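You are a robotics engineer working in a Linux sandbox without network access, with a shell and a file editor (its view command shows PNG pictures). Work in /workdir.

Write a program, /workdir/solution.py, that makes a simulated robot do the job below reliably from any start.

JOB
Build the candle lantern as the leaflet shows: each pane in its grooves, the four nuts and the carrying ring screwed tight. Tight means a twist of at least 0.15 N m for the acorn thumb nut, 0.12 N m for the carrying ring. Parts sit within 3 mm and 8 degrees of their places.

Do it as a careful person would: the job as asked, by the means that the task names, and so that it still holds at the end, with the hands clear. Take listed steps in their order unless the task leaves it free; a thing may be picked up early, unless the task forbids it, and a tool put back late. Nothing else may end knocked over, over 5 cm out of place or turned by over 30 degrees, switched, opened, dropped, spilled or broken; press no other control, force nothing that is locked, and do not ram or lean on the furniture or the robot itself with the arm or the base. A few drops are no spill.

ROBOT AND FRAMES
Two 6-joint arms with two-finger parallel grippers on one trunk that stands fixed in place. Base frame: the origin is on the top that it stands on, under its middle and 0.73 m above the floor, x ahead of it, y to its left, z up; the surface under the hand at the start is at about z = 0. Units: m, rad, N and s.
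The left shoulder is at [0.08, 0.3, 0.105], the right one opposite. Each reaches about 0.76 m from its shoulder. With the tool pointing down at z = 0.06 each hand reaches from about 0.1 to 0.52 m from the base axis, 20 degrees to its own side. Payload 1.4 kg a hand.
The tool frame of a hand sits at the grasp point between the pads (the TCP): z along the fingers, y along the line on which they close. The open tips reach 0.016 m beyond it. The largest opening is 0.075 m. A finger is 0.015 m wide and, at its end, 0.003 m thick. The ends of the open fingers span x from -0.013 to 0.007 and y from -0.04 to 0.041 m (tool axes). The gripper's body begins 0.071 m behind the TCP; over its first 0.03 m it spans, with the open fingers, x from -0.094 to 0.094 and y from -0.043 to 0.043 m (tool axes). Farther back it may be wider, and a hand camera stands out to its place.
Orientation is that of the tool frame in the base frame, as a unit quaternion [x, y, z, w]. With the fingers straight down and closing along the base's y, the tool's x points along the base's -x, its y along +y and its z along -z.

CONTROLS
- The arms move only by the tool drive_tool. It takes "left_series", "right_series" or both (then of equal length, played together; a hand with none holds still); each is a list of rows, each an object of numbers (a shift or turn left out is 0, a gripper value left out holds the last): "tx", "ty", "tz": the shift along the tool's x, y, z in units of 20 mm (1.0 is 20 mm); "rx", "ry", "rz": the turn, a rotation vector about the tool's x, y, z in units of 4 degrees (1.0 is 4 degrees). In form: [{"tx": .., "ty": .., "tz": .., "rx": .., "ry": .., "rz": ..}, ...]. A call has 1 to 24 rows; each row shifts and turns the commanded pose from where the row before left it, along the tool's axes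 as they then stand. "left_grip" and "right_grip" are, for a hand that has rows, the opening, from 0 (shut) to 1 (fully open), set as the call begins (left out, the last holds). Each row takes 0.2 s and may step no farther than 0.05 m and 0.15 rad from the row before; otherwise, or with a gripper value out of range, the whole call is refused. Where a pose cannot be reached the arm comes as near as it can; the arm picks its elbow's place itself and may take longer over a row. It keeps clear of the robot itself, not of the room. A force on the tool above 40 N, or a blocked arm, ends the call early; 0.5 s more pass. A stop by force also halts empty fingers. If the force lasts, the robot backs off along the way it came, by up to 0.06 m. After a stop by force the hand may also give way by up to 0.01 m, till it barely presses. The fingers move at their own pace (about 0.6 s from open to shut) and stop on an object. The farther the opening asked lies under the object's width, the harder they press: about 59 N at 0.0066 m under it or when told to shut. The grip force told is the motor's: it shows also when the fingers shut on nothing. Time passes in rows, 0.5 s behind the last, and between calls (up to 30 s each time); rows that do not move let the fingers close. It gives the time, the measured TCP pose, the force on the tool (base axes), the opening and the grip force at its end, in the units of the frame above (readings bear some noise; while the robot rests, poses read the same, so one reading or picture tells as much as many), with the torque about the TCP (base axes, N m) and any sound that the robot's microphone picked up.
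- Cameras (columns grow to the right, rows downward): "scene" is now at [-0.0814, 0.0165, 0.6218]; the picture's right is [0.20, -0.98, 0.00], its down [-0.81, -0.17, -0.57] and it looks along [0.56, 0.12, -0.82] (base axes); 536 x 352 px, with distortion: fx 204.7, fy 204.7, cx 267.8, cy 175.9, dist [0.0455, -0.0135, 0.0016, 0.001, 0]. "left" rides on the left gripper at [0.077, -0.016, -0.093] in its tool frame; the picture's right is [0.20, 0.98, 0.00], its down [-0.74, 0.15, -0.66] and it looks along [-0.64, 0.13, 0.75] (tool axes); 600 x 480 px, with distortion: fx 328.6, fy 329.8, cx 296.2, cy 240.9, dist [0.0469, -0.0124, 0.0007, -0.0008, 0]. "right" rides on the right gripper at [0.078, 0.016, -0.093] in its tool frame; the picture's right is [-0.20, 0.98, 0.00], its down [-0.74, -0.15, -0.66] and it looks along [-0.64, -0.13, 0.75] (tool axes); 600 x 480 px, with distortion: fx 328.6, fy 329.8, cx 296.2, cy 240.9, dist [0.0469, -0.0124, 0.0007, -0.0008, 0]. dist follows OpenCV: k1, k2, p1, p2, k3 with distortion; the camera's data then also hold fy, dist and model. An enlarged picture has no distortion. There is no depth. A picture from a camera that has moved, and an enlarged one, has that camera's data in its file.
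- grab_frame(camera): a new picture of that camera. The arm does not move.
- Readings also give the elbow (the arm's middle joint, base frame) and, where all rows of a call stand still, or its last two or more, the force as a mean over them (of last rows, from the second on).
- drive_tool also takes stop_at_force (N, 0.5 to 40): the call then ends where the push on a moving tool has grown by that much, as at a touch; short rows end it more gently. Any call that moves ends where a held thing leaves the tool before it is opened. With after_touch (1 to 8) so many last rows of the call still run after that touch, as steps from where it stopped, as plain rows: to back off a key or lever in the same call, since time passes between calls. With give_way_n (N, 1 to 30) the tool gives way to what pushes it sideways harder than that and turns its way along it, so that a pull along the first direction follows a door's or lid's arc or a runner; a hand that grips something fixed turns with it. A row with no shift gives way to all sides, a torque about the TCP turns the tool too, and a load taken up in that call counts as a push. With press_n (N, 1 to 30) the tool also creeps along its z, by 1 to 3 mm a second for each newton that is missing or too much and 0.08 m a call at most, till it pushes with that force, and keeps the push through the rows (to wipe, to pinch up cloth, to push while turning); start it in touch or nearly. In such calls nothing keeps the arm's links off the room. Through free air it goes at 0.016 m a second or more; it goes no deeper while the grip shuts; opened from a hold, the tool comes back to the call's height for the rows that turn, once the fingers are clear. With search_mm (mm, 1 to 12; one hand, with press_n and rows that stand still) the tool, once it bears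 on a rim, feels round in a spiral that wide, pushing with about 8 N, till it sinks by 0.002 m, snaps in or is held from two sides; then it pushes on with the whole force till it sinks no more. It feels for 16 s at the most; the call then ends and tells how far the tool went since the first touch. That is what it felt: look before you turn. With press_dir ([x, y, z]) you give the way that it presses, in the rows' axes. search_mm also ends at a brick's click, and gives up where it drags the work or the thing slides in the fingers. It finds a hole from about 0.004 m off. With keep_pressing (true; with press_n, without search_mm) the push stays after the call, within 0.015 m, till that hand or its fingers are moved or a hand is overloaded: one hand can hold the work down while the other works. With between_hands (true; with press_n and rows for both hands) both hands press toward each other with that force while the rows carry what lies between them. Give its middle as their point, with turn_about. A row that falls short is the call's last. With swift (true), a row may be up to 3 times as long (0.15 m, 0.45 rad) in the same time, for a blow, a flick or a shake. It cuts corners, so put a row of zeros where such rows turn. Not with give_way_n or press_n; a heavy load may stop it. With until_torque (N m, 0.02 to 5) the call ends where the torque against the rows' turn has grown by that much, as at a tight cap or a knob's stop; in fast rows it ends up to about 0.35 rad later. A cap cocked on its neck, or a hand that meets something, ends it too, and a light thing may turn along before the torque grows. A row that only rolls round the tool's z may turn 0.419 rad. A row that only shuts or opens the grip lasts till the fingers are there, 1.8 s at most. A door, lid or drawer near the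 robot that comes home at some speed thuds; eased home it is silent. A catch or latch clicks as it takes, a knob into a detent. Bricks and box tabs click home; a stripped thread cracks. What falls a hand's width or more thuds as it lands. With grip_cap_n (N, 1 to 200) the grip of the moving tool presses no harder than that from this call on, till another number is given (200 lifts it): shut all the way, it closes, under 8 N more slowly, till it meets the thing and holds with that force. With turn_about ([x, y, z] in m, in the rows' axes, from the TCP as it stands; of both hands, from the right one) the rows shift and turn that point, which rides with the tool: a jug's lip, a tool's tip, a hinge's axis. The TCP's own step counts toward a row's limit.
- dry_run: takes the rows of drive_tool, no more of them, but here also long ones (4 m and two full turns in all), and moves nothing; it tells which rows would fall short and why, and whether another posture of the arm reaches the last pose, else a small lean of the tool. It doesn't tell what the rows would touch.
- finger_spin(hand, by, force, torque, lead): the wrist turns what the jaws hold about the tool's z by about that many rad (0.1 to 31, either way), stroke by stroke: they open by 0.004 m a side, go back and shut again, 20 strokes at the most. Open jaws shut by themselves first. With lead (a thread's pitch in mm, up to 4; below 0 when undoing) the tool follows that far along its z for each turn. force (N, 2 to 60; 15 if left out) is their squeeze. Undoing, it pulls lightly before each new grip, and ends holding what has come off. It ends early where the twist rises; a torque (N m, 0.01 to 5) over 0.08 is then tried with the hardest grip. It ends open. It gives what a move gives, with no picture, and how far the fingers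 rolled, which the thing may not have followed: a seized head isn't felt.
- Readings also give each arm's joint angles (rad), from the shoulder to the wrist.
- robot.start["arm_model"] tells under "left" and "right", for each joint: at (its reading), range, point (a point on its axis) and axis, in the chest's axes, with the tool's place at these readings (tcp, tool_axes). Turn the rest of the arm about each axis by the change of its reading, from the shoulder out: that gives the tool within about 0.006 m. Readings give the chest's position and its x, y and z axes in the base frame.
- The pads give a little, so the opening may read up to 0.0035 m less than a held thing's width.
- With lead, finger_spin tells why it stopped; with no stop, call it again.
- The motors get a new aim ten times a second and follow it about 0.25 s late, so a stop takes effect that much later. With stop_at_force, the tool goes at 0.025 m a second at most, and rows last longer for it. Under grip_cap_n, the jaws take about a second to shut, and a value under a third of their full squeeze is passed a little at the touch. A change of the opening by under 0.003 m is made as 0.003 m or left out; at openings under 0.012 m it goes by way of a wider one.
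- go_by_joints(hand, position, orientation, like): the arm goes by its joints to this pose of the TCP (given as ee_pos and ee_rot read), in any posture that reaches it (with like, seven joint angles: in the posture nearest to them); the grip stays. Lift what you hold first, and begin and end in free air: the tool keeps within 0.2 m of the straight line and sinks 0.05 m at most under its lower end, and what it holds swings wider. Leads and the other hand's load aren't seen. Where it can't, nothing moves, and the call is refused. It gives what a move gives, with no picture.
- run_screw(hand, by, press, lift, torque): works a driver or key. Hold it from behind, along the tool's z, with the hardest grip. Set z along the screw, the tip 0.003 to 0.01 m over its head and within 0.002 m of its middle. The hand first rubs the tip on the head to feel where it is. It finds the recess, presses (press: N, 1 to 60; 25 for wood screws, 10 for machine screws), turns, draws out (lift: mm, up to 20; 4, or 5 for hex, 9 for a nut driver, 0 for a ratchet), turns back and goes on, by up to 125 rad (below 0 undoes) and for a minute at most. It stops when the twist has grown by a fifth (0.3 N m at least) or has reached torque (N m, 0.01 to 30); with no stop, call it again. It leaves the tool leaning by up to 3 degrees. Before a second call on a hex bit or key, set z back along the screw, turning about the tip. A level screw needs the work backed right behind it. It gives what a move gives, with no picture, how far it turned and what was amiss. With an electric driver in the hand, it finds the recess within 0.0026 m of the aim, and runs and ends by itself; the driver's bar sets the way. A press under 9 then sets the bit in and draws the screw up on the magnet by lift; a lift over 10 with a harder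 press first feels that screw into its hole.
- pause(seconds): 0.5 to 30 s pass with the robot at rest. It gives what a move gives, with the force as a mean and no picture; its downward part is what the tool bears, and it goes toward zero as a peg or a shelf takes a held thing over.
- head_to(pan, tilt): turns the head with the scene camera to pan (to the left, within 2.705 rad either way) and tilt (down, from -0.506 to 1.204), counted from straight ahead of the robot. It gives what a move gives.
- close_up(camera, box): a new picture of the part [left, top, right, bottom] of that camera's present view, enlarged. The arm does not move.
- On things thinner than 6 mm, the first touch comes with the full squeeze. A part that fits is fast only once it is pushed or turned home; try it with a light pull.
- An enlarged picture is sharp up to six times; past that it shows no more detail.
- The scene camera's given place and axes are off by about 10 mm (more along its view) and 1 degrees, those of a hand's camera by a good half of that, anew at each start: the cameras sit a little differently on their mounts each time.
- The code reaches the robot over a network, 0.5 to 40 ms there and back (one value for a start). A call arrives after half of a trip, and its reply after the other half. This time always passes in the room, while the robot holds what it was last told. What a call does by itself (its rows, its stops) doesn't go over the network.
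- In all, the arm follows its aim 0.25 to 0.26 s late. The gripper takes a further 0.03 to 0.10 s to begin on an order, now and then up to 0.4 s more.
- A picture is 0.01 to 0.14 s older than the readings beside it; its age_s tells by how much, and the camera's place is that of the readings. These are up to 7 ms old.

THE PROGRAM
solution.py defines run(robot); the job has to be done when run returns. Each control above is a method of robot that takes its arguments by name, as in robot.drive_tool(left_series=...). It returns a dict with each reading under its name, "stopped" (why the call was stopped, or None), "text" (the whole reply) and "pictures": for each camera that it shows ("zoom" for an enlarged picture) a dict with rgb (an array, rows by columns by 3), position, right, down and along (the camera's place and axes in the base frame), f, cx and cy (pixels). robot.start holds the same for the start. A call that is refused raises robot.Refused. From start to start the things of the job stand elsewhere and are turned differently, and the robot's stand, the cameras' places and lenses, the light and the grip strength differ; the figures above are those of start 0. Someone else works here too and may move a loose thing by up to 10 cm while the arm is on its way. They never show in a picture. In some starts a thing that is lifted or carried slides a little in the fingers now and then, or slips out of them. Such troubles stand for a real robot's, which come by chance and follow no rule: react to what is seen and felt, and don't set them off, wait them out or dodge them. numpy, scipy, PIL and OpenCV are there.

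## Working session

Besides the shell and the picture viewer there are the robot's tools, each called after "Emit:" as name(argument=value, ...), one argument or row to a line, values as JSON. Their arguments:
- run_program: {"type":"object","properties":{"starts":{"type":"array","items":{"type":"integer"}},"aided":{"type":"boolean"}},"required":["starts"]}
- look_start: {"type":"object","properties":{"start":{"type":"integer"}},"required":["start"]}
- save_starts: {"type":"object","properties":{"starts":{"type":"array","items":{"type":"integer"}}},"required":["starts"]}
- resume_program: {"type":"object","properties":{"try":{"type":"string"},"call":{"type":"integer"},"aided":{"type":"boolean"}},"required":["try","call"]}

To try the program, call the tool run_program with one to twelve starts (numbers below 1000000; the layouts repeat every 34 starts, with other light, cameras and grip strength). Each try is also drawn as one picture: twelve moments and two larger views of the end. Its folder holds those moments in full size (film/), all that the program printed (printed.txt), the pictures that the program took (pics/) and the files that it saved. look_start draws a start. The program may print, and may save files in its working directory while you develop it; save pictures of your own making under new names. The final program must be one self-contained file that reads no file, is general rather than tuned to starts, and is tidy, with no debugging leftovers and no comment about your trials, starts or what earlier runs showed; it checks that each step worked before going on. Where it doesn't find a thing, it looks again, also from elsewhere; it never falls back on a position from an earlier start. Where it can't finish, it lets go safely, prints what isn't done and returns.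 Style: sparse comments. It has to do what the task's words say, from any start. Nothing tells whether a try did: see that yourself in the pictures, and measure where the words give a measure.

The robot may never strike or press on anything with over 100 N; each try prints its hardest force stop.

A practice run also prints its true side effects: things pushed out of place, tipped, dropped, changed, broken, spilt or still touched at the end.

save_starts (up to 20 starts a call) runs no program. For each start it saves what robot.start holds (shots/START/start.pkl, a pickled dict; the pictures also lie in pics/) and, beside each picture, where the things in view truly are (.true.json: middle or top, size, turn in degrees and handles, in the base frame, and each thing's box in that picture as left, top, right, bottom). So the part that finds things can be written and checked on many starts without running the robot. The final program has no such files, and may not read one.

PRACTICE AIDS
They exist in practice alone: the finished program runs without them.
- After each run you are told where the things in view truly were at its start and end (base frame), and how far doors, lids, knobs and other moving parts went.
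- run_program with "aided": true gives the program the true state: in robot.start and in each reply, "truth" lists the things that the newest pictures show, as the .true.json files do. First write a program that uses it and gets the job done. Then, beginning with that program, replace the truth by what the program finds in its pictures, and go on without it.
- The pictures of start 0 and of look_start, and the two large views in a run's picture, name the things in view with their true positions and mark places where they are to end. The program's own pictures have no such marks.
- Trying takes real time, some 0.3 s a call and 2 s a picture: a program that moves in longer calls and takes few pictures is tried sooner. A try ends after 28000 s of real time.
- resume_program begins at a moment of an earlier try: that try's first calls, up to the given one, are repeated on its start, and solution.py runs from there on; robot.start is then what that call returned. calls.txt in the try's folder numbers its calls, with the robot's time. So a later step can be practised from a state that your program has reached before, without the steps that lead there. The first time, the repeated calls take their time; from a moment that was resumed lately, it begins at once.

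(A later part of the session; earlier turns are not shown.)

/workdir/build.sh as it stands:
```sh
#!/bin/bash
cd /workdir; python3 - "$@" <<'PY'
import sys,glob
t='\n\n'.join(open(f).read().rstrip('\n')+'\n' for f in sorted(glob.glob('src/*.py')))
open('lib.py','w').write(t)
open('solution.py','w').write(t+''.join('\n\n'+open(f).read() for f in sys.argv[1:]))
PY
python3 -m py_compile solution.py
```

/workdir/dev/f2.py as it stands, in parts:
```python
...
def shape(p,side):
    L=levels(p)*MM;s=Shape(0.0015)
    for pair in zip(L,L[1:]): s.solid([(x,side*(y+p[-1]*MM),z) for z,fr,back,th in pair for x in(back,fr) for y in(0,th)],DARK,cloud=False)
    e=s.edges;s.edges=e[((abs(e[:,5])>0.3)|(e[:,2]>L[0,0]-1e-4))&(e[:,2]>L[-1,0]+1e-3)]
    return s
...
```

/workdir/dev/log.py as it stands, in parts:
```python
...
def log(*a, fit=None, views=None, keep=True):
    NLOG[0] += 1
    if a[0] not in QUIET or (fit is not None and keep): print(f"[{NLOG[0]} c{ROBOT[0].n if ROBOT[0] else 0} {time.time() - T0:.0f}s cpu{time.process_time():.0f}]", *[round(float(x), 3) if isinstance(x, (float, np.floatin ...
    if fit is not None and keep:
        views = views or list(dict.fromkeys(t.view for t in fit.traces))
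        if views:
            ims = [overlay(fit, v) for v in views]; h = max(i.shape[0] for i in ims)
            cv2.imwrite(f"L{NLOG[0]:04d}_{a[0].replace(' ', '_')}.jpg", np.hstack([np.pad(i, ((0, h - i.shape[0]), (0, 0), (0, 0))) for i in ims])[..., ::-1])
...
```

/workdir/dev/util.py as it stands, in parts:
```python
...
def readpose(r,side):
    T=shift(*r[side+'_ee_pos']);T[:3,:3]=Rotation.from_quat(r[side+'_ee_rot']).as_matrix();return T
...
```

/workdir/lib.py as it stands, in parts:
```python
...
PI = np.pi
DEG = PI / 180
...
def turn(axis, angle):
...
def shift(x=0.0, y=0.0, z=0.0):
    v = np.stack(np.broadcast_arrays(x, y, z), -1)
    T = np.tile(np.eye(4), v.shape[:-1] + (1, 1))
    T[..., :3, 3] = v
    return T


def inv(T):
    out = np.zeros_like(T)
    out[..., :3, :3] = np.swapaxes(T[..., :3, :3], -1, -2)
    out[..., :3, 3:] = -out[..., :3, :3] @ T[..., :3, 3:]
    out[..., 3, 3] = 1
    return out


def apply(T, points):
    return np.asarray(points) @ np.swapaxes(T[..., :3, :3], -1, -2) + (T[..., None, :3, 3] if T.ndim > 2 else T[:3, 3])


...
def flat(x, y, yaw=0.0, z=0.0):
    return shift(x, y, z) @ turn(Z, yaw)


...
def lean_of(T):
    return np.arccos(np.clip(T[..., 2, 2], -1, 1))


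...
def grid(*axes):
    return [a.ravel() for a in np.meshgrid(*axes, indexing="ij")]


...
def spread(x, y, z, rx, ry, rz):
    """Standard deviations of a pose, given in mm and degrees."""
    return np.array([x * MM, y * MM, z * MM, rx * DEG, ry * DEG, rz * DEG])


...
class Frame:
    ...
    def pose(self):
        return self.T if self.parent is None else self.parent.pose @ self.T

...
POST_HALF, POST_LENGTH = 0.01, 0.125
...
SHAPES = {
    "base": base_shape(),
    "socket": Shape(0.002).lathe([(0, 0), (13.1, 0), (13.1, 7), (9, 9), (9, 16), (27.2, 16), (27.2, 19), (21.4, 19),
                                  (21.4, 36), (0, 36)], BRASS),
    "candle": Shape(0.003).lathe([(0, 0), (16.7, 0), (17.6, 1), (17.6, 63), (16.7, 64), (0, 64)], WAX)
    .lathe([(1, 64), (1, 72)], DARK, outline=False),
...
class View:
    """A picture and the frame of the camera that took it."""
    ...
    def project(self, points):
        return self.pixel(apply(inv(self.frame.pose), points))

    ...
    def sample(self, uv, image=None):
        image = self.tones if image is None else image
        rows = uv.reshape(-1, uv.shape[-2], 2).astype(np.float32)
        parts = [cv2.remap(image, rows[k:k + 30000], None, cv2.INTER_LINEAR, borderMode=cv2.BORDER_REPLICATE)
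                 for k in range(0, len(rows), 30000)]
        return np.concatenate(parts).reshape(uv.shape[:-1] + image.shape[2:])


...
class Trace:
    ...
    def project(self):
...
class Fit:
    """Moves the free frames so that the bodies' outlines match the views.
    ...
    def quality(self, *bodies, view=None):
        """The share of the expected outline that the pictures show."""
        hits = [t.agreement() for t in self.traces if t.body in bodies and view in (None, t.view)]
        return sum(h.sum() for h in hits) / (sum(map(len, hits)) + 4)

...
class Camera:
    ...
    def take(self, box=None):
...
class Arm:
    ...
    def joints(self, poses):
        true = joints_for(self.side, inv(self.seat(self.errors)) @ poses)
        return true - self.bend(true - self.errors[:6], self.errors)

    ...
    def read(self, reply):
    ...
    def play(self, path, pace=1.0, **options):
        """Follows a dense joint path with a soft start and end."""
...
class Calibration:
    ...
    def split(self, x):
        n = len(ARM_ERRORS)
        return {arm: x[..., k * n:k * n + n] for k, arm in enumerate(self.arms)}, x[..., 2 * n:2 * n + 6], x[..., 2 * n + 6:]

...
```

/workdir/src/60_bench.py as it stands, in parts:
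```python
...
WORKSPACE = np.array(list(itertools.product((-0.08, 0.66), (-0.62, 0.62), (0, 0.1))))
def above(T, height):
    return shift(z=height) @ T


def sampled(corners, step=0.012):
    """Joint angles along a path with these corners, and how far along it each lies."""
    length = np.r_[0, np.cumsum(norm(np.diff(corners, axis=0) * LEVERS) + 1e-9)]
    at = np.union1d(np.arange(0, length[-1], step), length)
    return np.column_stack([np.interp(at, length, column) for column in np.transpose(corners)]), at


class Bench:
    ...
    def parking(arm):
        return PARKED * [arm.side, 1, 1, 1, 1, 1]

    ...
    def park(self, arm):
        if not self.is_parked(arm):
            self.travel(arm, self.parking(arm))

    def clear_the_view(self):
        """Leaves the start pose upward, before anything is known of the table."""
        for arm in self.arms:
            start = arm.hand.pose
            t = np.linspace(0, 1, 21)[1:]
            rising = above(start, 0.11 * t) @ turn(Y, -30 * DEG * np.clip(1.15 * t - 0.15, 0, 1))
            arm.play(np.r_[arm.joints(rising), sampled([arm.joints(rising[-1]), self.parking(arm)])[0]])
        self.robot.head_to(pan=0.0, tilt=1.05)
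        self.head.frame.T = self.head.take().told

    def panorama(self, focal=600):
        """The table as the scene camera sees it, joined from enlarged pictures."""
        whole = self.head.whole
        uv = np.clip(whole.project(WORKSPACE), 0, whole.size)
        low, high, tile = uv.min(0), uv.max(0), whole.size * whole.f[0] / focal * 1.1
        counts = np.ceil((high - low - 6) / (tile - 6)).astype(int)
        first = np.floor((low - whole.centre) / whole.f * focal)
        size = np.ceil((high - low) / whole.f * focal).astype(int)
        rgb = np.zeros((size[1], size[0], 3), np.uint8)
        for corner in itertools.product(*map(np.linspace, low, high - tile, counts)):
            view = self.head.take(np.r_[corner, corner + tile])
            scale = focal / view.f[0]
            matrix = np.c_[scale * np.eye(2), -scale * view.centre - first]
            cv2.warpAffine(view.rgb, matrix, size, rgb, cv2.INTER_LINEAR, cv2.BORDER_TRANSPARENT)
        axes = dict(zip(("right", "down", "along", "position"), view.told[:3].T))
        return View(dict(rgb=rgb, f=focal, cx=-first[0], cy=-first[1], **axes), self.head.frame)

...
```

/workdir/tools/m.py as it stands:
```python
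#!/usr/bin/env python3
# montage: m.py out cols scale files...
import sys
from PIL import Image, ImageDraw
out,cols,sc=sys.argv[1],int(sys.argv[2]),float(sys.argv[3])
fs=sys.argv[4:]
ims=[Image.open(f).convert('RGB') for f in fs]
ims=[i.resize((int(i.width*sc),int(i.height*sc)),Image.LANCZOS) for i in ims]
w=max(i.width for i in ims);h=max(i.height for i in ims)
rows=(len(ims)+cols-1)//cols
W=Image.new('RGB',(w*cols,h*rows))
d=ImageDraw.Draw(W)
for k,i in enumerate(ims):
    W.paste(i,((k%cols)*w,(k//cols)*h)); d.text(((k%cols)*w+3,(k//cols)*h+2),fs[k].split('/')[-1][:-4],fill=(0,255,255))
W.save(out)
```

Emit:
run_program(
  starts=[0,2,4,7,9,10,13,16,17,18],
  aided=true,
)

```text
start 0: the program ran to its end; ended at 14 s after 12 calls; force stops 0; side effects: none; picture: runs/014_start0/film.png
truly, at the start (base frame, m): lantern base middle [0.246, 0.109, 0.079], turned 95.0 degrees; candle socket middle [0.496, 0.198, 0.018], turned -89.0 degrees; wax candle middle [0.359, 0.291, 0.032], turned 129.0 degrees; grooved corner post middle [0.248, 0.288, 0.01], turned -66.0 degrees; amber pane middle [0.182, -0.125, 0.067], turned -104.0 degrees; grooved corner post middle [0.449, 0.373, 0.01], turned -59.0 degrees; amber pane middle [0.228, -0.137, 0.067], turned -104.0 degrees; grooved corner post middle [0.239, 0.398, 0.01], turned -110.0 degrees; amber pane middle [0.264, -0.145, 0.067], turned -104.0 degrees; grooved corner post middle [0.235, 0.554, 0.01], turned -99.0 degrees; amber pane middle [0.304, -0.156, 0.067], turned -104.0 degrees; lantern roof middle [0.513, 0.001, 0.037], turned 63.0 degrees; acorn thumb nut middle [0.091, 0.071, 0.015], turned 15.0 degrees; acorn thumb nut middle [0.25, -0.008, 0.015], turned -25.0 degrees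; acorn thumb nut middle [0.384, 0.226, 0.015], turned -138.0 degrees; acorn thumb nut middle [0.363, 0.055, 0.015], turned -9.0 degrees
truly, at the end (base frame, m): lantern base middle [0.246, 0.109, 0.079], turned 95.0 degrees; candle socket middle [0.496, 0.198, 0.018], turned -89.0 degrees; wax candle middle [0.359, 0.291, 0.032], turned 129.0 degrees; grooved corner post middle [0.248, 0.288, 0.01], turned -66.0 degrees; amber pane middle [0.182, -0.125, 0.067], turned -104.0 degrees; grooved corner post middle [0.449, 0.373, 0.01], turned -59.0 degrees; amber pane middle [0.228, -0.137, 0.067], turned -104.0 degrees; grooved corner post middle [0.239, 0.398, 0.01], turned -110.0 degrees; amber pane middle [0.264, -0.145, 0.067], turned -104.0 degrees; grooved corner post middle [0.235, 0.554, 0.01], turned -99.0 degrees; amber pane middle [0.304, -0.156, 0.067], turned -104.0 degrees; lantern roof middle [0.513, 0.001, 0.037], turned 63.0 degrees; acorn thumb nut middle [0.091, 0.071, 0.015], turned 15.0 degrees; acorn thumb nut middle [0.25, -0.008, 0.015], turned -25.0 degrees; acorn thumb nut middle [0.384, 0.226, 0.015], turned -138.0 degrees; acorn thumb nut middle [0.363, 0.055, 0.015], turned -9.0 degrees

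start 2: the program ran to its end; ended at 14 s after 12 calls; force stops 0; side effects: none; picture: runs/014_start2/film.png
truly, at the start (base frame, m): lantern base middle [0.304, 0.036, 0.079], turned -83.0 degrees; candle socket middle [0.467, 0.204, 0.018], turned -10.0 degrees; wax candle middle [0.269, -0.094, 0.032], turned -137.0 degrees; grooved corner post middle [0.307, 0.221, 0.01], turned -122.0 degrees; amber pane middle [0.258, -0.304, 0.067], turned -93.0 degrees; grooved corner post middle [0.444, 0.286, 0.01], turned -67.0 degrees; amber pane middle [0.309, -0.309, 0.067], turned -93.0 degrees; grooved corner post middle [0.252, 0.299, 0.01], turned -93.0 degrees; amber pane middle [0.342, -0.308, 0.067], turned -93.0 degrees; amber pane middle [0.384, -0.311, 0.067], turned -93.0 degrees; lantern roof middle [0.465, 0.05, 0.037], turned -90.0 degrees; acorn thumb nut middle [0.127, 0.054, 0.015], turned -122.0 degrees; acorn thumb nut middle [0.193, 0.065, 0.015], turned 106.0 degrees; acorn thumb nut middle [0.382, -0.168, 0.015], turned -32.0 degrees; acorn thumb nut middle [0.099, -0.144, 0.015], turned 85.0 degrees; carrying ring middle [0.439, -0.051, 0.029], turned 7.0 degrees
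truly, at the end (base frame, m): lantern base middle [0.304, 0.036, 0.079], turned -83.0 degrees; candle socket middle [0.467, 0.204, 0.018], turned -10.0 degrees; wax candle middle [0.269, -0.094, 0.032], turned -137.0 degrees; grooved corner post middle [0.307, 0.221, 0.01], turned -122.0 degrees; amber pane middle [0.258, -0.304, 0.067], turned -93.0 degrees; grooved corner post middle [0.444, 0.286, 0.01], turned -67.0 degrees; amber pane middle [0.309, -0.309, 0.067], turned -93.0 degrees; grooved corner post middle [0.252, 0.299, 0.01], turned -93.0 degrees; amber pane middle [0.342, -0.308, 0.067], turned -93.0 degrees; grooved corner post middle [0.24, 0.442, 0.01], turned -59.0 degrees; amber pane middle [0.384, -0.311, 0.067], turned -93.0 degrees; lantern roof middle [0.465, 0.05, 0.037], turned -90.0 degrees; acorn thumb nut middle [0.127, 0.054, 0.015], turned -122.0 degrees; acorn thumb nut middle [0.193, 0.065, 0.015], turned 106.0 degrees; acorn thumb nut middle [0.382, -0.168, 0.015], turned -32.0 degrees; acorn thumb nut middle [0.099, -0.144, 0.015], turned 85.0 degrees

start 4: the program ran to its end; ended at 14 s after 12 calls; force stops 0; side effects: none; picture: runs/014_start4/film.png
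truly, at the start (base frame, m): lantern base middle [0.301, -0.118, 0.079], turned -101.0 degrees; candle socket middle [0.202, 0.016, 0.018], turned 165.0 degrees; wax candle middle [0.423, 0.088, 0.032], turned -55.0 degrees; grooved corner post middle [0.294, 0.138, 0.01], turned -125.0 degrees; amber pane middle [0.154, -0.39, 0.067], turned -111.0 degrees; grooved corner post middle [0.459, 0.192, 0.01], turned -64.0 degrees; amber pane middle [0.198, -0.408, 0.067], turned -111.0 degrees; grooved corner post middle [0.276, 0.231, 0.01], turned -75.0 degrees; amber pane middle [0.232, -0.421, 0.067], turned -111.0 degrees; grooved corner post middle [0.287, 0.344, 0.01], turned -75.0 degrees; amber pane middle [0.271, -0.436, 0.067], turned -111.0 degrees; lantern roof middle [0.465, -0.05, 0.037], turned -90.0 degrees; acorn thumb nut middle [0.38, -0.301, 0.015], turned 100.0 degrees; acorn thumb nut middle [0.319, -0.247, 0.015], turned -62.0 degrees; acorn thumb nut middle [0.174, -0.069, 0.015], turned 48.0 degrees; acorn thumb nut middle [0.159, -0.174, 0.015], turned -7.0 degrees
truly, at the end (base frame, m): lantern base middle [0.301, -0.118, 0.079], turned -101.0 degrees; candle socket middle [0.202, 0.016, 0.018], turned 165.0 degrees; wax candle middle [0.423, 0.088, 0.032], turned -55.0 degrees; grooved corner post middle [0.294, 0.138, 0.01], turned -125.0 degrees; amber pane middle [0.154, -0.39, 0.067], turned -111.0 degrees; grooved corner post middle [0.459, 0.192, 0.01], turned -64.0 degrees; amber pane middle [0.198, -0.408, 0.067], turned -111.0 degrees; grooved corner post middle [0.276, 0.231, 0.01], turned -75.0 degrees; amber pane middle [0.232, -0.421, 0.067], turned -111.0 degrees; grooved corner post middle [0.287, 0.344, 0.01],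 turned -75.0 degrees; amber pane middle [0.271, -0.436, 0.067], turned -111.0 degrees; lantern roof middle [0.465, -0.05, 0.037], turned -90.0 degrees; acorn thumb nut middle [0.38, -0.301, 0.015], turned 100.0 degrees; acorn thumb nut middle [0.319, -0.247, 0.015], turned -62.0 degrees; acorn thumb nut middle [0.174, -0.069, 0.015], turned 48.0 degrees; acorn thumb nut middle [0.159, -0.174, 0.015], turned -7.0 degrees

start 7: the program ran to its end; ended at 14 s after 12 calls; force stops 0; side effects: none; picture: runs/014_start7/film.png
truly, at the start (base frame, m): lantern base middle [0.234, -0.159, 0.079], turned 168.0 degrees; candle socket middle [0.062, -0.139, 0.018], turned -51.0 degrees; wax candle middle [0.35, 0.239, 0.032], turned -173.0 degrees; grooved corner post middle [0.388, 0.009, 0.01], turned -124.0 degrees; amber pane middle [0.275, -0.514, 0.067], turned -89.0 degrees; grooved corner post middle [0.182, 0.032, 0.01], turned -73.0 degrees; amber pane middle [0.323, -0.512, 0.067], turned -89.0 degrees; grooved corner post middle [0.294, 0.165, 0.01], turned -100.0 degrees; amber pane middle [0.359, -0.512, 0.067], turned -89.0 degrees; grooved corner post middle [0.25, 0.246, 0.01], turned -124.0 degrees; amber pane middle [0.401, -0.511, 0.067], turned -89.0 degrees; lantern roof middle [0.415, -0.141, 0.037], turned -78.0 degrees; acorn thumb nut middle [0.14, -0.049, 0.015], turned -1.0 degrees; acorn thumb nut middle [0.251, -0.316, 0.015], turned -162.0 degrees; acorn thumb nut middle [0.359, -0.336, 0.015], turned 133.0 degrees; carrying ring middle [0.408, -0.273, 0.029], turned 32.0 degrees
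truly, at the end (base frame, m): lantern base middle [0.234, -0.159, 0.079], turned 168.0 degrees; candle socket middle [0.062, -0.139, 0.018], turned -51.0 degrees; wax candle middle [0.35, 0.239, 0.032], turned -173.0 degrees; grooved corner post middle [0.388, 0.009, 0.01], turned -124.0 degrees; amber pane middle [0.275, -0.514, 0.067], turned -89.0 degrees; grooved corner post middle [0.182, 0.032, 0.01], turned -73.0 degrees; amber pane middle [0.323, -0.512, 0.067], turned -89.0 degrees; grooved corner post middle [0.294, 0.165, 0.01], turned -100.0 degrees; amber pane middle [0.359, -0.512, 0.067], turned -89.0 degrees; grooved corner post middle [0.25, 0.246, 0.01], turned -124.0 degrees; amber pane middle [0.401, -0.511, 0.067], turned -89.0 degrees; lantern roof middle [0.415, -0.141, 0.037], turned -78.0 degrees; acorn thumb nut middle [0.14, -0.049, 0.015], turned -1.0 degrees; acorn thumb nut middle [0.251, -0.316, 0.015], turned -162.0 degrees; acorn thumb nut middle [0.188, -0.378, 0.015], turned 88.0 degrees; acorn thumb nut middle [0.359, -0.336, 0.015], turned 133.0 degrees

start 9: the program ran to its end; ended at 14 s after 12 calls; force stops 0; side effects: none; picture: runs/014_start9/film.png
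truly, at the start (base frame, m): lantern base middle [0.301, -0.086, 0.079], turned -101.0 degrees; candle socket middle [0.135, 0.183, 0.018], turned 169.0 degrees; wax candle middle [0.433, -0.277, 0.032], turned -37.0 degrees; grooved corner post middle [0.264, 0.046, 0.01], turned -110.0 degrees; amber pane middle [0.263, -0.411, 0.067], turned -83.0 degrees; grooved corner post middle [0.424, 0.172, 0.01], turned -90.0 degrees; amber pane middle [0.31, -0.405, 0.067], turned -83.0 degrees; grooved corner post middle [0.394, 0.247, 0.01], turned -76.0 degrees; amber pane middle [0.346, -0.4, 0.067], turned -83.0 degrees; grooved corner post middle [0.29, 0.352, 0.01], turned -84.0 degrees; amber pane middle [0.388, -0.395, 0.067], turned -83.0 degrees; lantern roof middle [0.469, -0.074, 0.037], turned -95.0 degrees; acorn thumb nut middle [0.478, -0.338, 0.015], turned 136.0 degrees; acorn thumb nut middle [0.191, -0.016, 0.015], turned -70.0 degrees; acorn thumb nut middle [0.283, -0.21, 0.015], turned 22.0 degrees; acorn thumb nut middle [0.439, -0.219, 0.015], turned 24.0 degrees
truly, at the end (base frame, m): lantern base middle [0.301, -0.086, 0.079], turned -101.0 degrees; candle socket middle [0.135, 0.183, 0.018], turned 169.0 degrees; wax candle middle [0.433, -0.277, 0.032], turned -37.0 degrees; grooved corner post middle [0.264, 0.046, 0.01], turned -110.0 degrees; amber pane middle [0.263, -0.411, 0.067], turned -83.0 degrees; grooved corner post middle [0.424, 0.172, 0.01], turned -90.0 degrees; amber pane middle [0.31, -0.405, 0.067], turned -83.0 degrees; grooved corner post middle [0.394, 0.247, 0.01], turned -76.0 degrees; amber pane middle [0.346, -0.4, 0.067], turned -83.0 degrees; grooved corner post middle [0.29, 0.352, 0.01], turned -84.0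 degrees; amber pane middle [0.388, -0.395, 0.067], turned -83.0 degrees; lantern roof middle [0.469, -0.074, 0.037], turned -95.0 degrees; acorn thumb nut middle [0.478, -0.338, 0.015], turned 136.0 degrees; acorn thumb nut middle [0.191, -0.016, 0.015], turned -70.0 degrees; acorn thumb nut middle [0.283, -0.21, 0.015], turned 22.0 degrees; acorn thumb nut middle [0.439, -0.219, 0.015], turned 24.0 degrees

start 10: the program ran to its end; ended at 14 s after 12 calls; force stops 0; side effects: none; picture: runs/014_start10/film.png
truly, at the start (base frame, m): lantern base middle [0.268, -0.002, 0.079], turned -8.0 degrees; candle socket middle [0.192, 0.197, 0.018], turned -44.0 degrees; wax candle middle [0.294, -0.186, 0.032], turned -51.0 degrees; grooved corner post middle [0.424, 0.173, 0.01], turned -105.0 degrees; amber pane middle [0.39, -0.264, 0.067], turned -129.0 degrees; grooved corner post middle [0.338, 0.228, 0.01], turned -93.0 degrees; amber pane middle [0.427, -0.294, 0.067], turned -129.0 degrees; grooved corner post middle [0.277, 0.311, 0.01], turned -91.0 degrees; amber pane middle [0.455, -0.317, 0.067], turned -129.0 degrees; grooved corner post middle [0.231, 0.391, 0.01], turned -121.0 degrees; amber pane middle [0.488, -0.343, 0.067], turned -129.0 degrees; lantern roof middle [0.442, 0.009, 0.037], turned -169.0 degrees; acorn thumb nut middle [0.501, -0.128, 0.015], turned -146.0 degrees; acorn thumb nut middle [0.23, -0.118, 0.015], turned -79.0 degrees; acorn thumb nut middle [0.555, -0.136, 0.015], turned 123.0 degrees; acorn thumb nut middle [0.351, -0.111, 0.015], turned 69.0 degrees
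truly, at the end (base frame, m): lantern base middle [0.268, -0.002, 0.079], turned -8.0 degrees; candle socket middle [0.192, 0.197, 0.018], turned -44.0 degrees; wax candle middle [0.294, -0.186, 0.032], turned -51.0 degrees; grooved corner post middle [0.424, 0.173, 0.01], turned -105.0 degrees; amber pane middle [0.39, -0.264, 0.067], turned -129.0 degrees; grooved corner post middle [0.338, 0.228, 0.01], turned -93.0 degrees; amber pane middle [0.427, -0.294, 0.067], turned -129.0 degrees; grooved corner post middle [0.277, 0.311, 0.01], turned -91.0 degrees; amber pane middle [0.455, -0.317, 0.067], turned -129.0 degrees; grooved corner post middle [0.231, 0.391, 0.01], turned -121.0 degrees; amber pane middle [0.488, -0.343, 0.067], turned -129.0 degrees; lantern roof middle [0.442, 0.009, 0.037], turned -169.0 degrees; acorn thumb nut middle [0.501, -0.128, 0.015], turned -146.0 degrees; acorn thumb nut middle [0.23, -0.118, 0.015], turned -79.0 degrees; acorn thumb nut middle [0.555, -0.136, 0.015], turned 123.0 degrees; acorn thumb nut middle [0.351, -0.111, 0.015], turned 69.0 degrees

start 13: the program ran to its end; ended at 9 s after 11 calls; force stops 0; side effects: none; picture: runs/014_start13/film.png
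truly, at the start (base frame, m): lantern base middle [0.303, -0.124, 0.079], turned 179.0 degrees; candle socket middle [0.116, -0.159, 0.018], turned 62.0 degrees; wax candle middle [0.288, 0.133, 0.032], turned -57.0 degrees; grooved corner post middle [0.227, -0.012, 0.01], turned -91.0 degrees; amber pane middle [0.307, -0.433, 0.067], turned -98.0 degrees; grooved corner post middle [0.27, 0.059, 0.01], turned -105.0 degrees; amber pane middle [0.354, -0.439, 0.067], turned -98.0 degrees; grooved corner post middle [0.447, 0.15, 0.01], turned -107.0 degrees; amber pane middle [0.39, -0.444, 0.067], turned -98.0 degrees; grooved corner post middle [0.24, 0.248, 0.01], turned -122.0 degrees; amber pane middle [0.432, -0.45, 0.067], turned -98.0 degrees; lantern roof middle [0.47, -0.195, 0.037], turned -88.0 degrees; acorn thumb nut middle [0.315, -0.557, 0.015], turned 145.0 degrees; acorn thumb nut middle [0.595, -0.37, 0.015], turned -43.0 degrees; acorn thumb nut middle [0.194, -0.106, 0.015], turned 21.0 degrees; acorn thumb nut middle [0.333, -0.291, 0.015], turned 175.0 degrees
truly, at the end (base frame, m): lantern base middle [0.303, -0.124, 0.079], turned 179.0 degrees; candle socket middle [0.116, -0.159, 0.018], turned 62.0 degrees; wax candle middle [0.288, 0.133, 0.032], turned -57.0 degrees; grooved corner post middle [0.227, -0.012, 0.01], turned -91.0 degrees; amber pane middle [0.307, -0.433, 0.067], turned -98.0 degrees; grooved corner post middle [0.27, 0.059, 0.01], turned -105.0 degrees; amber pane middle [0.354, -0.439, 0.067], turned -98.0 degrees; grooved corner post middle [0.447, 0.15, 0.01], turned -107.0 degrees; amber pane middle [0.39, -0.444, 0.067], turned -98.0 degrees; grooved corner post middle [0.24, 0.248, 0.01], turned -122.0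 degrees; amber pane middle [0.432, -0.45, 0.067], turned -98.0 degrees; lantern roof middle [0.47, -0.195, 0.037], turned -88.0 degrees; acorn thumb nut middle [0.315, -0.557, 0.015], turned 145.0 degrees; acorn thumb nut middle [0.595, -0.37, 0.015], turned -43.0 degrees; acorn thumb nut middle [0.194, -0.106, 0.015], turned 21.0 degrees; acorn thumb nut middle [0.333, -0.291, 0.015], turned 175.0 degrees
   !! 3 drive_tool None ['right hand out of reach, approached as far as the arm can: row 4 (row 4: joint 4 at its end (1 is at the shoulder); short by 0.008 m and 0.035 rad)']

start 16: the program ran to its end; ended at 14 s after 12 calls; force stops 0; side effects: none; picture: runs/014_start16/film.png
truly, at the start (base frame, m): lantern base middle [0.173, -0.044, 0.079], turned 14.0 degrees; candle socket middle [-0.002, 0.136, 0.018], turned -110.0 degrees; wax candle middle [0.424, 0.226, 0.032], turned -146.0 degrees; grooved corner post middle [0.178, 0.19, 0.01], turned -65.0 degrees; amber pane middle [0.312, -0.159, 0.067], turned -76.0 degrees; grooved corner post middle [0.186, 0.312, 0.01], turned -81.0 degrees; amber pane middle [0.358, -0.147, 0.067], turned -76.0 degrees; grooved corner post middle [0.247, 0.359, 0.01], turned -90.0 degrees; amber pane middle [0.394, -0.139, 0.067], turned -76.0 degrees; grooved corner post middle [0.312, 0.411, 0.01], turned -83.0 degrees; amber pane middle [0.435, -0.129, 0.067], turned -76.0 degrees; lantern roof middle [0.373, 0.092, 0.037], turned 79.0 degrees; acorn thumb nut middle [0.037, -0.112, 0.015], turned 71.0 degrees; acorn thumb nut middle [0.063, -0.056, 0.015], turned -85.0 degrees; acorn thumb nut middle [-0.035, -0.17, 0.015], turned 107.0 degrees; acorn thumb nut middle [0.087, 0.073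, 0.015], turned -120.0 degrees
truly, at the end (base frame, m): lantern base middle [0.173, -0.044, 0.079], turned 14.0 degrees; candle socket middle [-0.002, 0.136, 0.018], turned -110.0 degrees; wax candle middle [0.424, 0.226, 0.032], turned -146.0 degrees; grooved corner post middle [0.178, 0.19, 0.01], turned -65.0 degrees; amber pane middle [0.312, -0.159, 0.067], turned -76.0 degrees; grooved corner post middle [0.186, 0.312, 0.01], turned -81.0 degrees; amber pane middle [0.358, -0.147, 0.067], turned -76.0 degrees; grooved corner post middle [0.247, 0.359, 0.01], turned -90.0 degrees; amber pane middle [0.394, -0.139, 0.067], turned -76.0 degrees; grooved corner post middle [0.312, 0.411, 0.01], turned -83.0 degrees; amber pane middle [0.435, -0.129, 0.067], turned -76.0 degrees; lantern roof middle [0.373, 0.092, 0.037], turned 79.0 degrees; acorn thumb nut middle [0.037, -0.112, 0.015], turned 71.0 degrees; acorn thumb nut middle [0.063, -0.056, 0.015], turned -85.0 degrees; acorn thumb nut middle [-0.035, -0.17, 0.015], turned 107.0 degrees; acorn thumb nut middle [0.087, 0.073, 0.015], turned -120.0 degrees

start 17: the program ran to its end; ended at 9 s after 11 calls; force stops 0; side effects: none; picture: runs/014_start17/film.png
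truly, at the start (base frame, m): lantern base middle [0.144, -0.077, 0.079], turned -86.0 degrees; candle socket middle [0.14, -0.212, 0.018], turned -85.0 degrees; wax candle middle [0.336, -0.361, 0.032], turned -150.0 degrees; grooved corner post middle [0.305, 0.053, 0.01], turned -88.0 degrees; amber pane middle [0.385, -0.481, 0.067], turned -95.0 degrees; grooved corner post middle [0.466, 0.051, 0.01], turned -86.0 degrees; amber pane middle [0.432, -0.486, 0.067], turned -95.0 degrees; grooved corner post middle [0.424, 0.13, 0.01], turned -95.0 degrees; amber pane middle [0.468, -0.489, 0.067], turned -95.0 degrees; grooved corner post middle [0.285, 0.251, 0.01], turned -87.0 degrees; amber pane middle [0.51, -0.493, 0.067], turned -95.0 degrees; lantern roof middle [0.349, -0.145, 0.037], turned -90.0 degrees; acorn thumb nut middle [0.276, -0.347, 0.015], turned 70.0 degrees; acorn thumb nut middle [0.152, -0.565, 0.015], turned 59.0 degrees; acorn thumb nut middle [0.445, -0.052, 0.015], turned 171.0 degrees; acorn thumb nut middle [0.552, -0.319, 0.015], turned -179.0 degrees
truly, at the end (base frame, m): lantern base middle [0.144, -0.077, 0.079], turned -86.0 degrees; candle socket middle [0.14, -0.212, 0.018], turned -85.0 degrees; wax candle middle [0.336, -0.361, 0.032], turned -150.0 degrees; grooved corner post middle [0.305, 0.053, 0.01], turned -88.0 degrees; amber pane middle [0.385, -0.481, 0.067], turned -95.0 degrees; grooved corner post middle [0.466, 0.051, 0.01], turned -86.0 degrees; amber pane middle [0.432, -0.486, 0.067], turned -95.0 degrees; grooved corner post middle [0.424, 0.13, 0.01], turned -95.0 degrees; amber pane middle [0.468, -0.489, 0.067], turned -95.0 degrees; grooved corner post middle [0.285, 0.251, 0.01], turned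 -87.0 degrees; amber pane middle [0.51, -0.493, 0.067], turned -95.0 degrees; lantern roof middle [0.349, -0.145, 0.037], turned -90.0 degrees; acorn thumb nut middle [0.276, -0.347, 0.015], turned 70.0 degrees; acorn thumb nut middle [0.445, -0.052, 0.015], turned 171.0 degrees; acorn thumb nut middle [0.552, -0.319, 0.015], turned -179.0 degrees; carrying ring middle [0.28, -0.263, 0.029], turned 36.0 degrees
   !! 3 drive_tool None ['right hand out of reach, approached as far as the arm can: row 5 (row 5: joint 4 at its end (1 is at the shoulder); short by 0.026 m and 0.122 rad)']

start 18: the program ran to its end; ended at 13 s after 11 calls; force stops 0; side effects: none; picture: runs/014_start18/film.png
truly, at the start (base frame, m): lantern base middle [0.286, 0.096, 0.079], turned 151.0 degrees; candle socket middle [0.127, 0.105, 0.018], turned -180.0 degrees; wax candle middle [0.434, 0.428, 0.032], turned 37.0 degrees; grooved corner post middle [0.463, 0.245, 0.01], turned -93.0 degrees; amber pane middle [0.331, -0.262, 0.067], turned -96.0 degrees; grooved corner post middle [0.276, 0.255, 0.01], turned -76.0 degrees; amber pane middle [0.378, -0.266, 0.067], turned -96.0 degrees; grooved corner post middle [0.474, 0.309, 0.01], turned -113.0 degrees; amber pane middle [0.414, -0.27, 0.067], turned -96.0 degrees; grooved corner post middle [0.286, 0.396, 0.01], turned -108.0 degrees; amber pane middle [0.456, -0.274, 0.067], turned -96.0 degrees; lantern roof middle [0.474, 0.126, 0.037], turned 81.0 degrees; acorn thumb nut middle [0.198, -0.055, 0.015], turned 76.0 degrees; acorn thumb nut middle [0.475, -0.069, 0.015], turned -117.0 degrees; acorn thumb nut middle [0.352, -0.051, 0.015], turned 109.0 degrees; acorn thumb nut middle [0.252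, -0.13, 0.015], turned -101.0 degrees
truly, at the end (base frame, m): lantern base middle [0.286, 0.096, 0.079], turned 151.0 degrees; candle socket middle [0.127, 0.105, 0.018], turned -180.0 degrees; wax candle middle [0.434, 0.428, 0.032], turned 37.0 degrees; grooved corner post middle [0.463, 0.245, 0.01], turned -93.0 degrees; amber pane middle [0.331, -0.262, 0.067], turned -96.0 degrees; grooved corner post middle [0.276, 0.255, 0.01], turned -76.0 degrees; amber pane middle [0.378, -0.266, 0.067], turned -96.0 degrees; grooved corner post middle [0.474, 0.309, 0.01], turned -113.0 degrees; amber pane middle [0.414, -0.27, 0.067], turned -96.0 degrees; grooved corner post middle [0.286, 0.396, 0.01], turned -108.0 degrees; amber pane middle [0.456, -0.274, 0.067], turned -96.0 degrees; lantern roof middle [0.474, 0.126, 0.037], turned 81.0 degrees; acorn thumb nut middle [0.198, -0.055, 0.015], turned 76.0 degrees; acorn thumb nut middle [0.475, -0.069, 0.015], turned -117.0 degrees; acorn thumb nut middle [0.352, -0.051, 0.015], turned 109.0 degrees; acorn thumb nut middle [0.252, -0.13, 0.015], turned -101.0 degrees
```

```bash
cd /workdir && cat > /tmp/s.py <<'EOF'
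import sys; sys.path.insert(0,'/workdir/dev')
from util import *
import glob
for i in range(20):
    r=pickle.load(open(f'shots/{i}/start.pkl','rb'))
    print(i, [(np.round(readpose(r,s)[:3,3],3).tolist(), round(float(PI-lean_of(readpose(r,s)))/DEG)) for s in('left','right')], round(r['pictures']['scene']['f']))
# pane statistics
for f in sorted(glob.glob('runs/01[34]*/pano.pkl'))[:6]:
    T=[t for t in pickle.load(open(f,'rb'))['truth'] if 'pane' in t['name']]
    c=np.array([t['centre'] for t in T]);a=T[0]['yaw']*DEG
    print((c-c.mean(0))[:,:2]@np.array([[np.cos(a),-np.sin(a)],[np.sin(a),np.cos(a)]]).dot(np.eye(2))[:,1]*1000,[t['tilt'] for t in T])
EOF
python3 /tmp/s.py; python3 tools/m.py /tmp/a.png 3 0.42 runs/014_start{0,7,10,13,16,17,18,4,9}/pano.png
```

```text
0 [([0.397, 0.298, 0.131], 0), ([0.399, -0.298, 0.131], 0)] 205
1 [([0.398, 0.298, 0.133], 0), ([0.379, -0.408, 0.131], 0)] 243
2 [([0.4, 0.298, 0.113], 1), ([0.398, -0.298, 0.131], 0)] 236
3 [([0.398, 0.298, 0.135], 0), ([0.217, -0.507, 0.132], 0)] 236
4 [([0.4, 0.298, 0.115], 1), ([0.398, -0.298, 0.131], 0)] 261
5 [([0.399, 0.297, 0.126], 0), ([0.236, -0.492, 0.132], 0)] 220
6 [([0.397, 0.298, 0.132], 0), ([0.399, -0.298, 0.131], 0)] 260
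7 [([0.398, 0.298, 0.131], 0), ([0.4, -0.298, 0.13], 0)] 249
8 [([0.397, 0.298, 0.132], 0), ([0.398, -0.298, 0.131], 0)] 250
9 [([0.398, 0.298, 0.136], 0), ([0.398, -0.298, 0.131], 0)] 242
10 [([0.398, 0.298, 0.13], 0), ([0.308, -0.298, 0.13], 0)] 238
11 [([0.398, 0.298, 0.132], 0), ([0.399, -0.298, 0.131], 0)] 218
12 [([0.397, 0.298, 0.132], 0), ([0.225, -0.505, 0.131], 0)] 206
13 [([0.398, 0.298, 0.132], 0), ([0.158, -0.539, 0.131], 0)] 275
14 [([0.4, 0.298, 0.114], 1), ([0.398, -0.298, 0.131], 0)] 219
15 [([0.399, 0.298, 0.119], 0), ([0.198, -0.523, 0.132], 0)] 208
16 [([0.398, 0.298, 0.132], 0), ([0.399, -0.298, 0.131], 0)] 215
17 [([0.4, 0.298, 0.11], 1), ([0.172, -0.533, 0.131], 1)] 238
18 [([0.398, 0.298, 0.131], 0), ([0.38, -0.408, 0.131], 0)] 270
19 [([0.396, 0.297, 0.132], 0), ([0.399, -0.298, 0.131], 0)] 222
[-64.35 -16.85  19.51  61.7 ] [3, 3, 3, 3]
[-64.23 -17.16  19.71  61.69] [3, 3, 3, 3]
[-64.27 -17.26  19.76  61.77] [3, 3, 3, 3]
[-64.58 -17.28  19.83  62.03] [3, 3, 3, 3]
[-64.45 -16.92  19.95  61.42] [3, 3, 3, 3]
[-64.34 -16.71  19.52  61.53] [3, 3, 3, 3]
```

View /tmp/a.png

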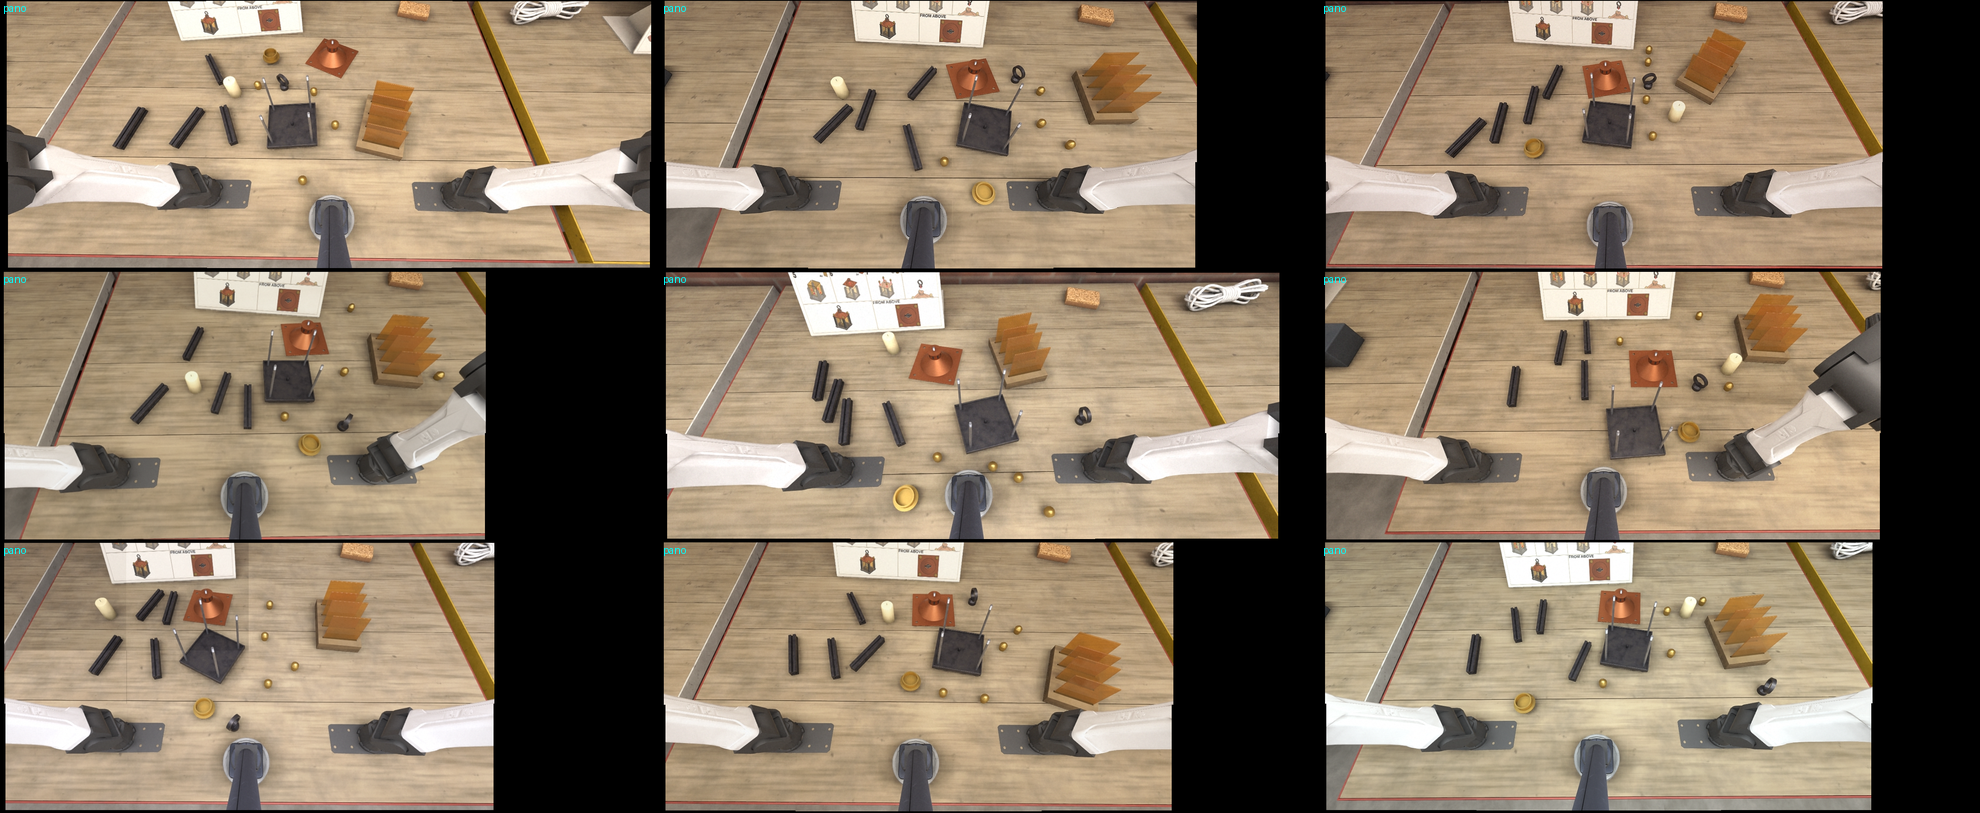

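```bash
cd /workdir && python3 - <<'EOF'
import re
s=open('src/60_bench.py').read()
old=s[s.index("        for arm in self.arms:\n            start = arm.hand.pose"):s.index("        self.robot.head_to")]
new='''        for arm in self.arms:
            t = np.linspace(0, 1, 21)[1:]
            place = flat(*arm.hand.pose[:2, 3], arm.q[0], arm.hand.pose[2, 3])
            tilt = turn(Y, -30 * DEG * np.clip(1.15 * t - 0.15, 0, 1))
            rising = arm.joints(above(place, (0.24 - place[2, 3]) * t) @ tilt @ inv(place) @ arm.hand.pose)
            arm.play(np.r_[rising, sampled([rising[-1], self.parking(arm)])[0]])
            self.park(arm)
'''
s=s.replace(old,new)
s=s.replace('''        whole = self.head.whole
        uv = np.clip(whole.project(WORKSPACE)''','''        whole = self.head.take()
        uv = np.clip(whole.project(WORKSPACE)''')
s=s.replace('''            cv2.warpAffine(view.rgb, matrix, size, rgb, cv2.INTER_LINEAR, cv2.BORDER_TRANSPARENT)''','''            (u0, v0), (u1, v1) = corner.astype(int), (corner + tile).astype(int)
            gain = np.median(whole.rgb[v0:v1, u0:u1], (0, 1)) / np.median(view.rgb, (0, 1))
            evened = np.clip(view.rgb * gain, 0, 255).astype(np.uint8)
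            cv2.warpAffine(evened, matrix, size, rgb, cv2.INTER_LINEAR, cv2.BORDER_TRANSPARENT)''')
open('src/60_bench.py','w').write(s)
EOF
./build.sh; cat > dev/d0.py <<'EOF'
from util import *
import glob
KINDS = dict(base="base", socket="socket", candle="wax", post="post", pane="pane", roof="roof", nut="nut", ring="ring")
def kind_of(t): return [k for k, w in KINDS.items() if w in t["name"].split()][0]
def truth_pose(t):
    k = kind_of(t); x, y, z = t["centre"]; yaw = t.get("yaw", 0) * DEG
    if k == "post": return flat(x, y, yaw + PI / 2, z) @ turn(Y, PI / 2) @ shift(z=-POST_LENGTH / 2)
    return flat(x, y, yaw, 0.006 if k == "pane" else 0)
def load(d):
    D=pickle.load(open(d+'/pano.pkl','rb'));v=View(dict(rgb=cv2.imread(d+'/pano.png')[...,::-1].copy(),**D['pano']),Frame('cam'));v.frame.T=v.told
    return v,[Frame(kind_of(t),truth_pose(t),shape=SHAPES[kind_of(t)]) for t in D['truth']],D
PANOS=[f[:-9] for f in sorted(glob.glob('/workdir/runs/01[34]*/pano.pkl'))]
if __name__=='__main__':
    S={}
    for d in PANOS:
        v,th,D=load(d);some=[t for t in th if t.name in('base','post','roof','socket','candle')]
        fit=Fit([v],[some],{v.frame:spread(6,6,12,.8,.8,.8)});print(d[-7:],round(fit.quality(*some),2),fit.x*fit.sigmas*[1e3,1e3,1e3,57,57,57])
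        L=np.log(cv2.GaussianBlur(v.rgb.astype(np.float32),(0,0),1)+10)
        x,y=grid(np.arange(0,.55,.01),np.arange(-.5,.5,.01));P=v.sample(v.project(np.c_[x,y,0*x])[None],L)[0];tb=np.median(P,0)
        F=lambda p:np.c_[p.mean(1),p[:,0]-p[:,1],p[:,1]-p[:,2]]
        S.setdefault('table',[]).append(F(P-tb))
        for t in th:
            c=t.shape.cloud;m=c.mean(0)
            if t.name=='base':c=c[c[:,2]<.023];m=c.mean(0)
            S.setdefault(t.name,[]).append(F(v.sample(v.project(apply(t.pose,m+.6*(c-m)))[None],L)[0]-tb))
    for k,a in S.items(): print(k,*[np.percentile(np.vstack(a)[:,i],[5,25,50,75,95]) for i in range(3)])
EOF
cd dev && python3 d0.py
```

```text
start11 0.91 [ 5.71  3.64 -3.11 -0.73 -0.29 -0.  ]
start14 0.89 [  3.11 -11.36  -7.31  -0.55  -0.52  -0.7 ]
_start3 0.91 [-3.6   4.71 -3.59  1.13  0.24 -0.84]
_start5 0.91 [ -2.21   4.44 -11.33   0.71   0.12   0.17]
_start0 0.9 [-5.11  1.1  -9.28 -0.38 -0.11 -0.66]
start10 0.93 [-2.43 -8.36 -4.67  0.11 -0.8   0.28]
start13 0.86 [-0.33 -3.12 12.88 -0.15  0.41  0.57]
start16 0.9 [ 4.11  6.39 11.17  0.36  0.89  0.69]
start17 0.92 [ 3.08  3.64  1.81 -0.19 -0.2   0.48]
start18 0.9 [ 5.87  2.77  1.93 -0.19  0.13 -0.29]
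_start2 0.88 [ -8.38  -4.47 -10.12  -0.53  -0.45  -0.67]
_start4 0.88 [-3.   -0.87  3.66 -0.54  0.69 -0.71]
_start7 0.91 [12.11 -6.97  9.77 -1.35  0.4  -0.31]
_start9 0.89 [10.12 -0.56 -8.49 -0.91 -0.24  0.48]
table [-0.8  -0.2  -0.    0.08  0.22] [-0.09 -0.01 -0.    0.    0.25] [-0.2  -0.02 -0.    0.01  0.23]
base [-0.92 -0.8  -0.74 -0.69 -0.56] [-0.07 -0.06 -0.05 -0.05 -0.04] [-0.24 -0.23 -0.22 -0.2  -0.18]
socket [-0.65 -0.44 -0.31 -0.17  0.05] [0.08 0.1  0.12 0.16 0.19] [0.38 0.43 0.46 0.51 0.62]
candle [0.1  0.28 0.37 0.43 0.49] [-0.13 -0.12 -0.08 -0.04 -0.02] [-0.17 -0.08  0.01  0.05  0.07]
post [-1.27 -1.08 -0.9  -0.8  -0.71] [-0.07 -0.06 -0.05 -0.03 -0.01] [-0.24 -0.23 -0.21 -0.19 -0.13]
pane [-0.64 -0.56 -0.49 -0.43 -0.34] [0.17 0.23 0.27 0.29 0.34] [0.25 0.37 0.43 0.47 0.58]
roof [-0.97 -0.73 -0.56 -0.35 -0.02] [0.29 0.37 0.42 0.44 0.51] [0.09 0.19 0.21 0.23 0.27]
nut [-0.6  -0.37 -0.17  0.09  0.28] [-0.07  0.02  0.08  0.12  0.16] [0.18 0.3  0.39 0.43 0.51]
```

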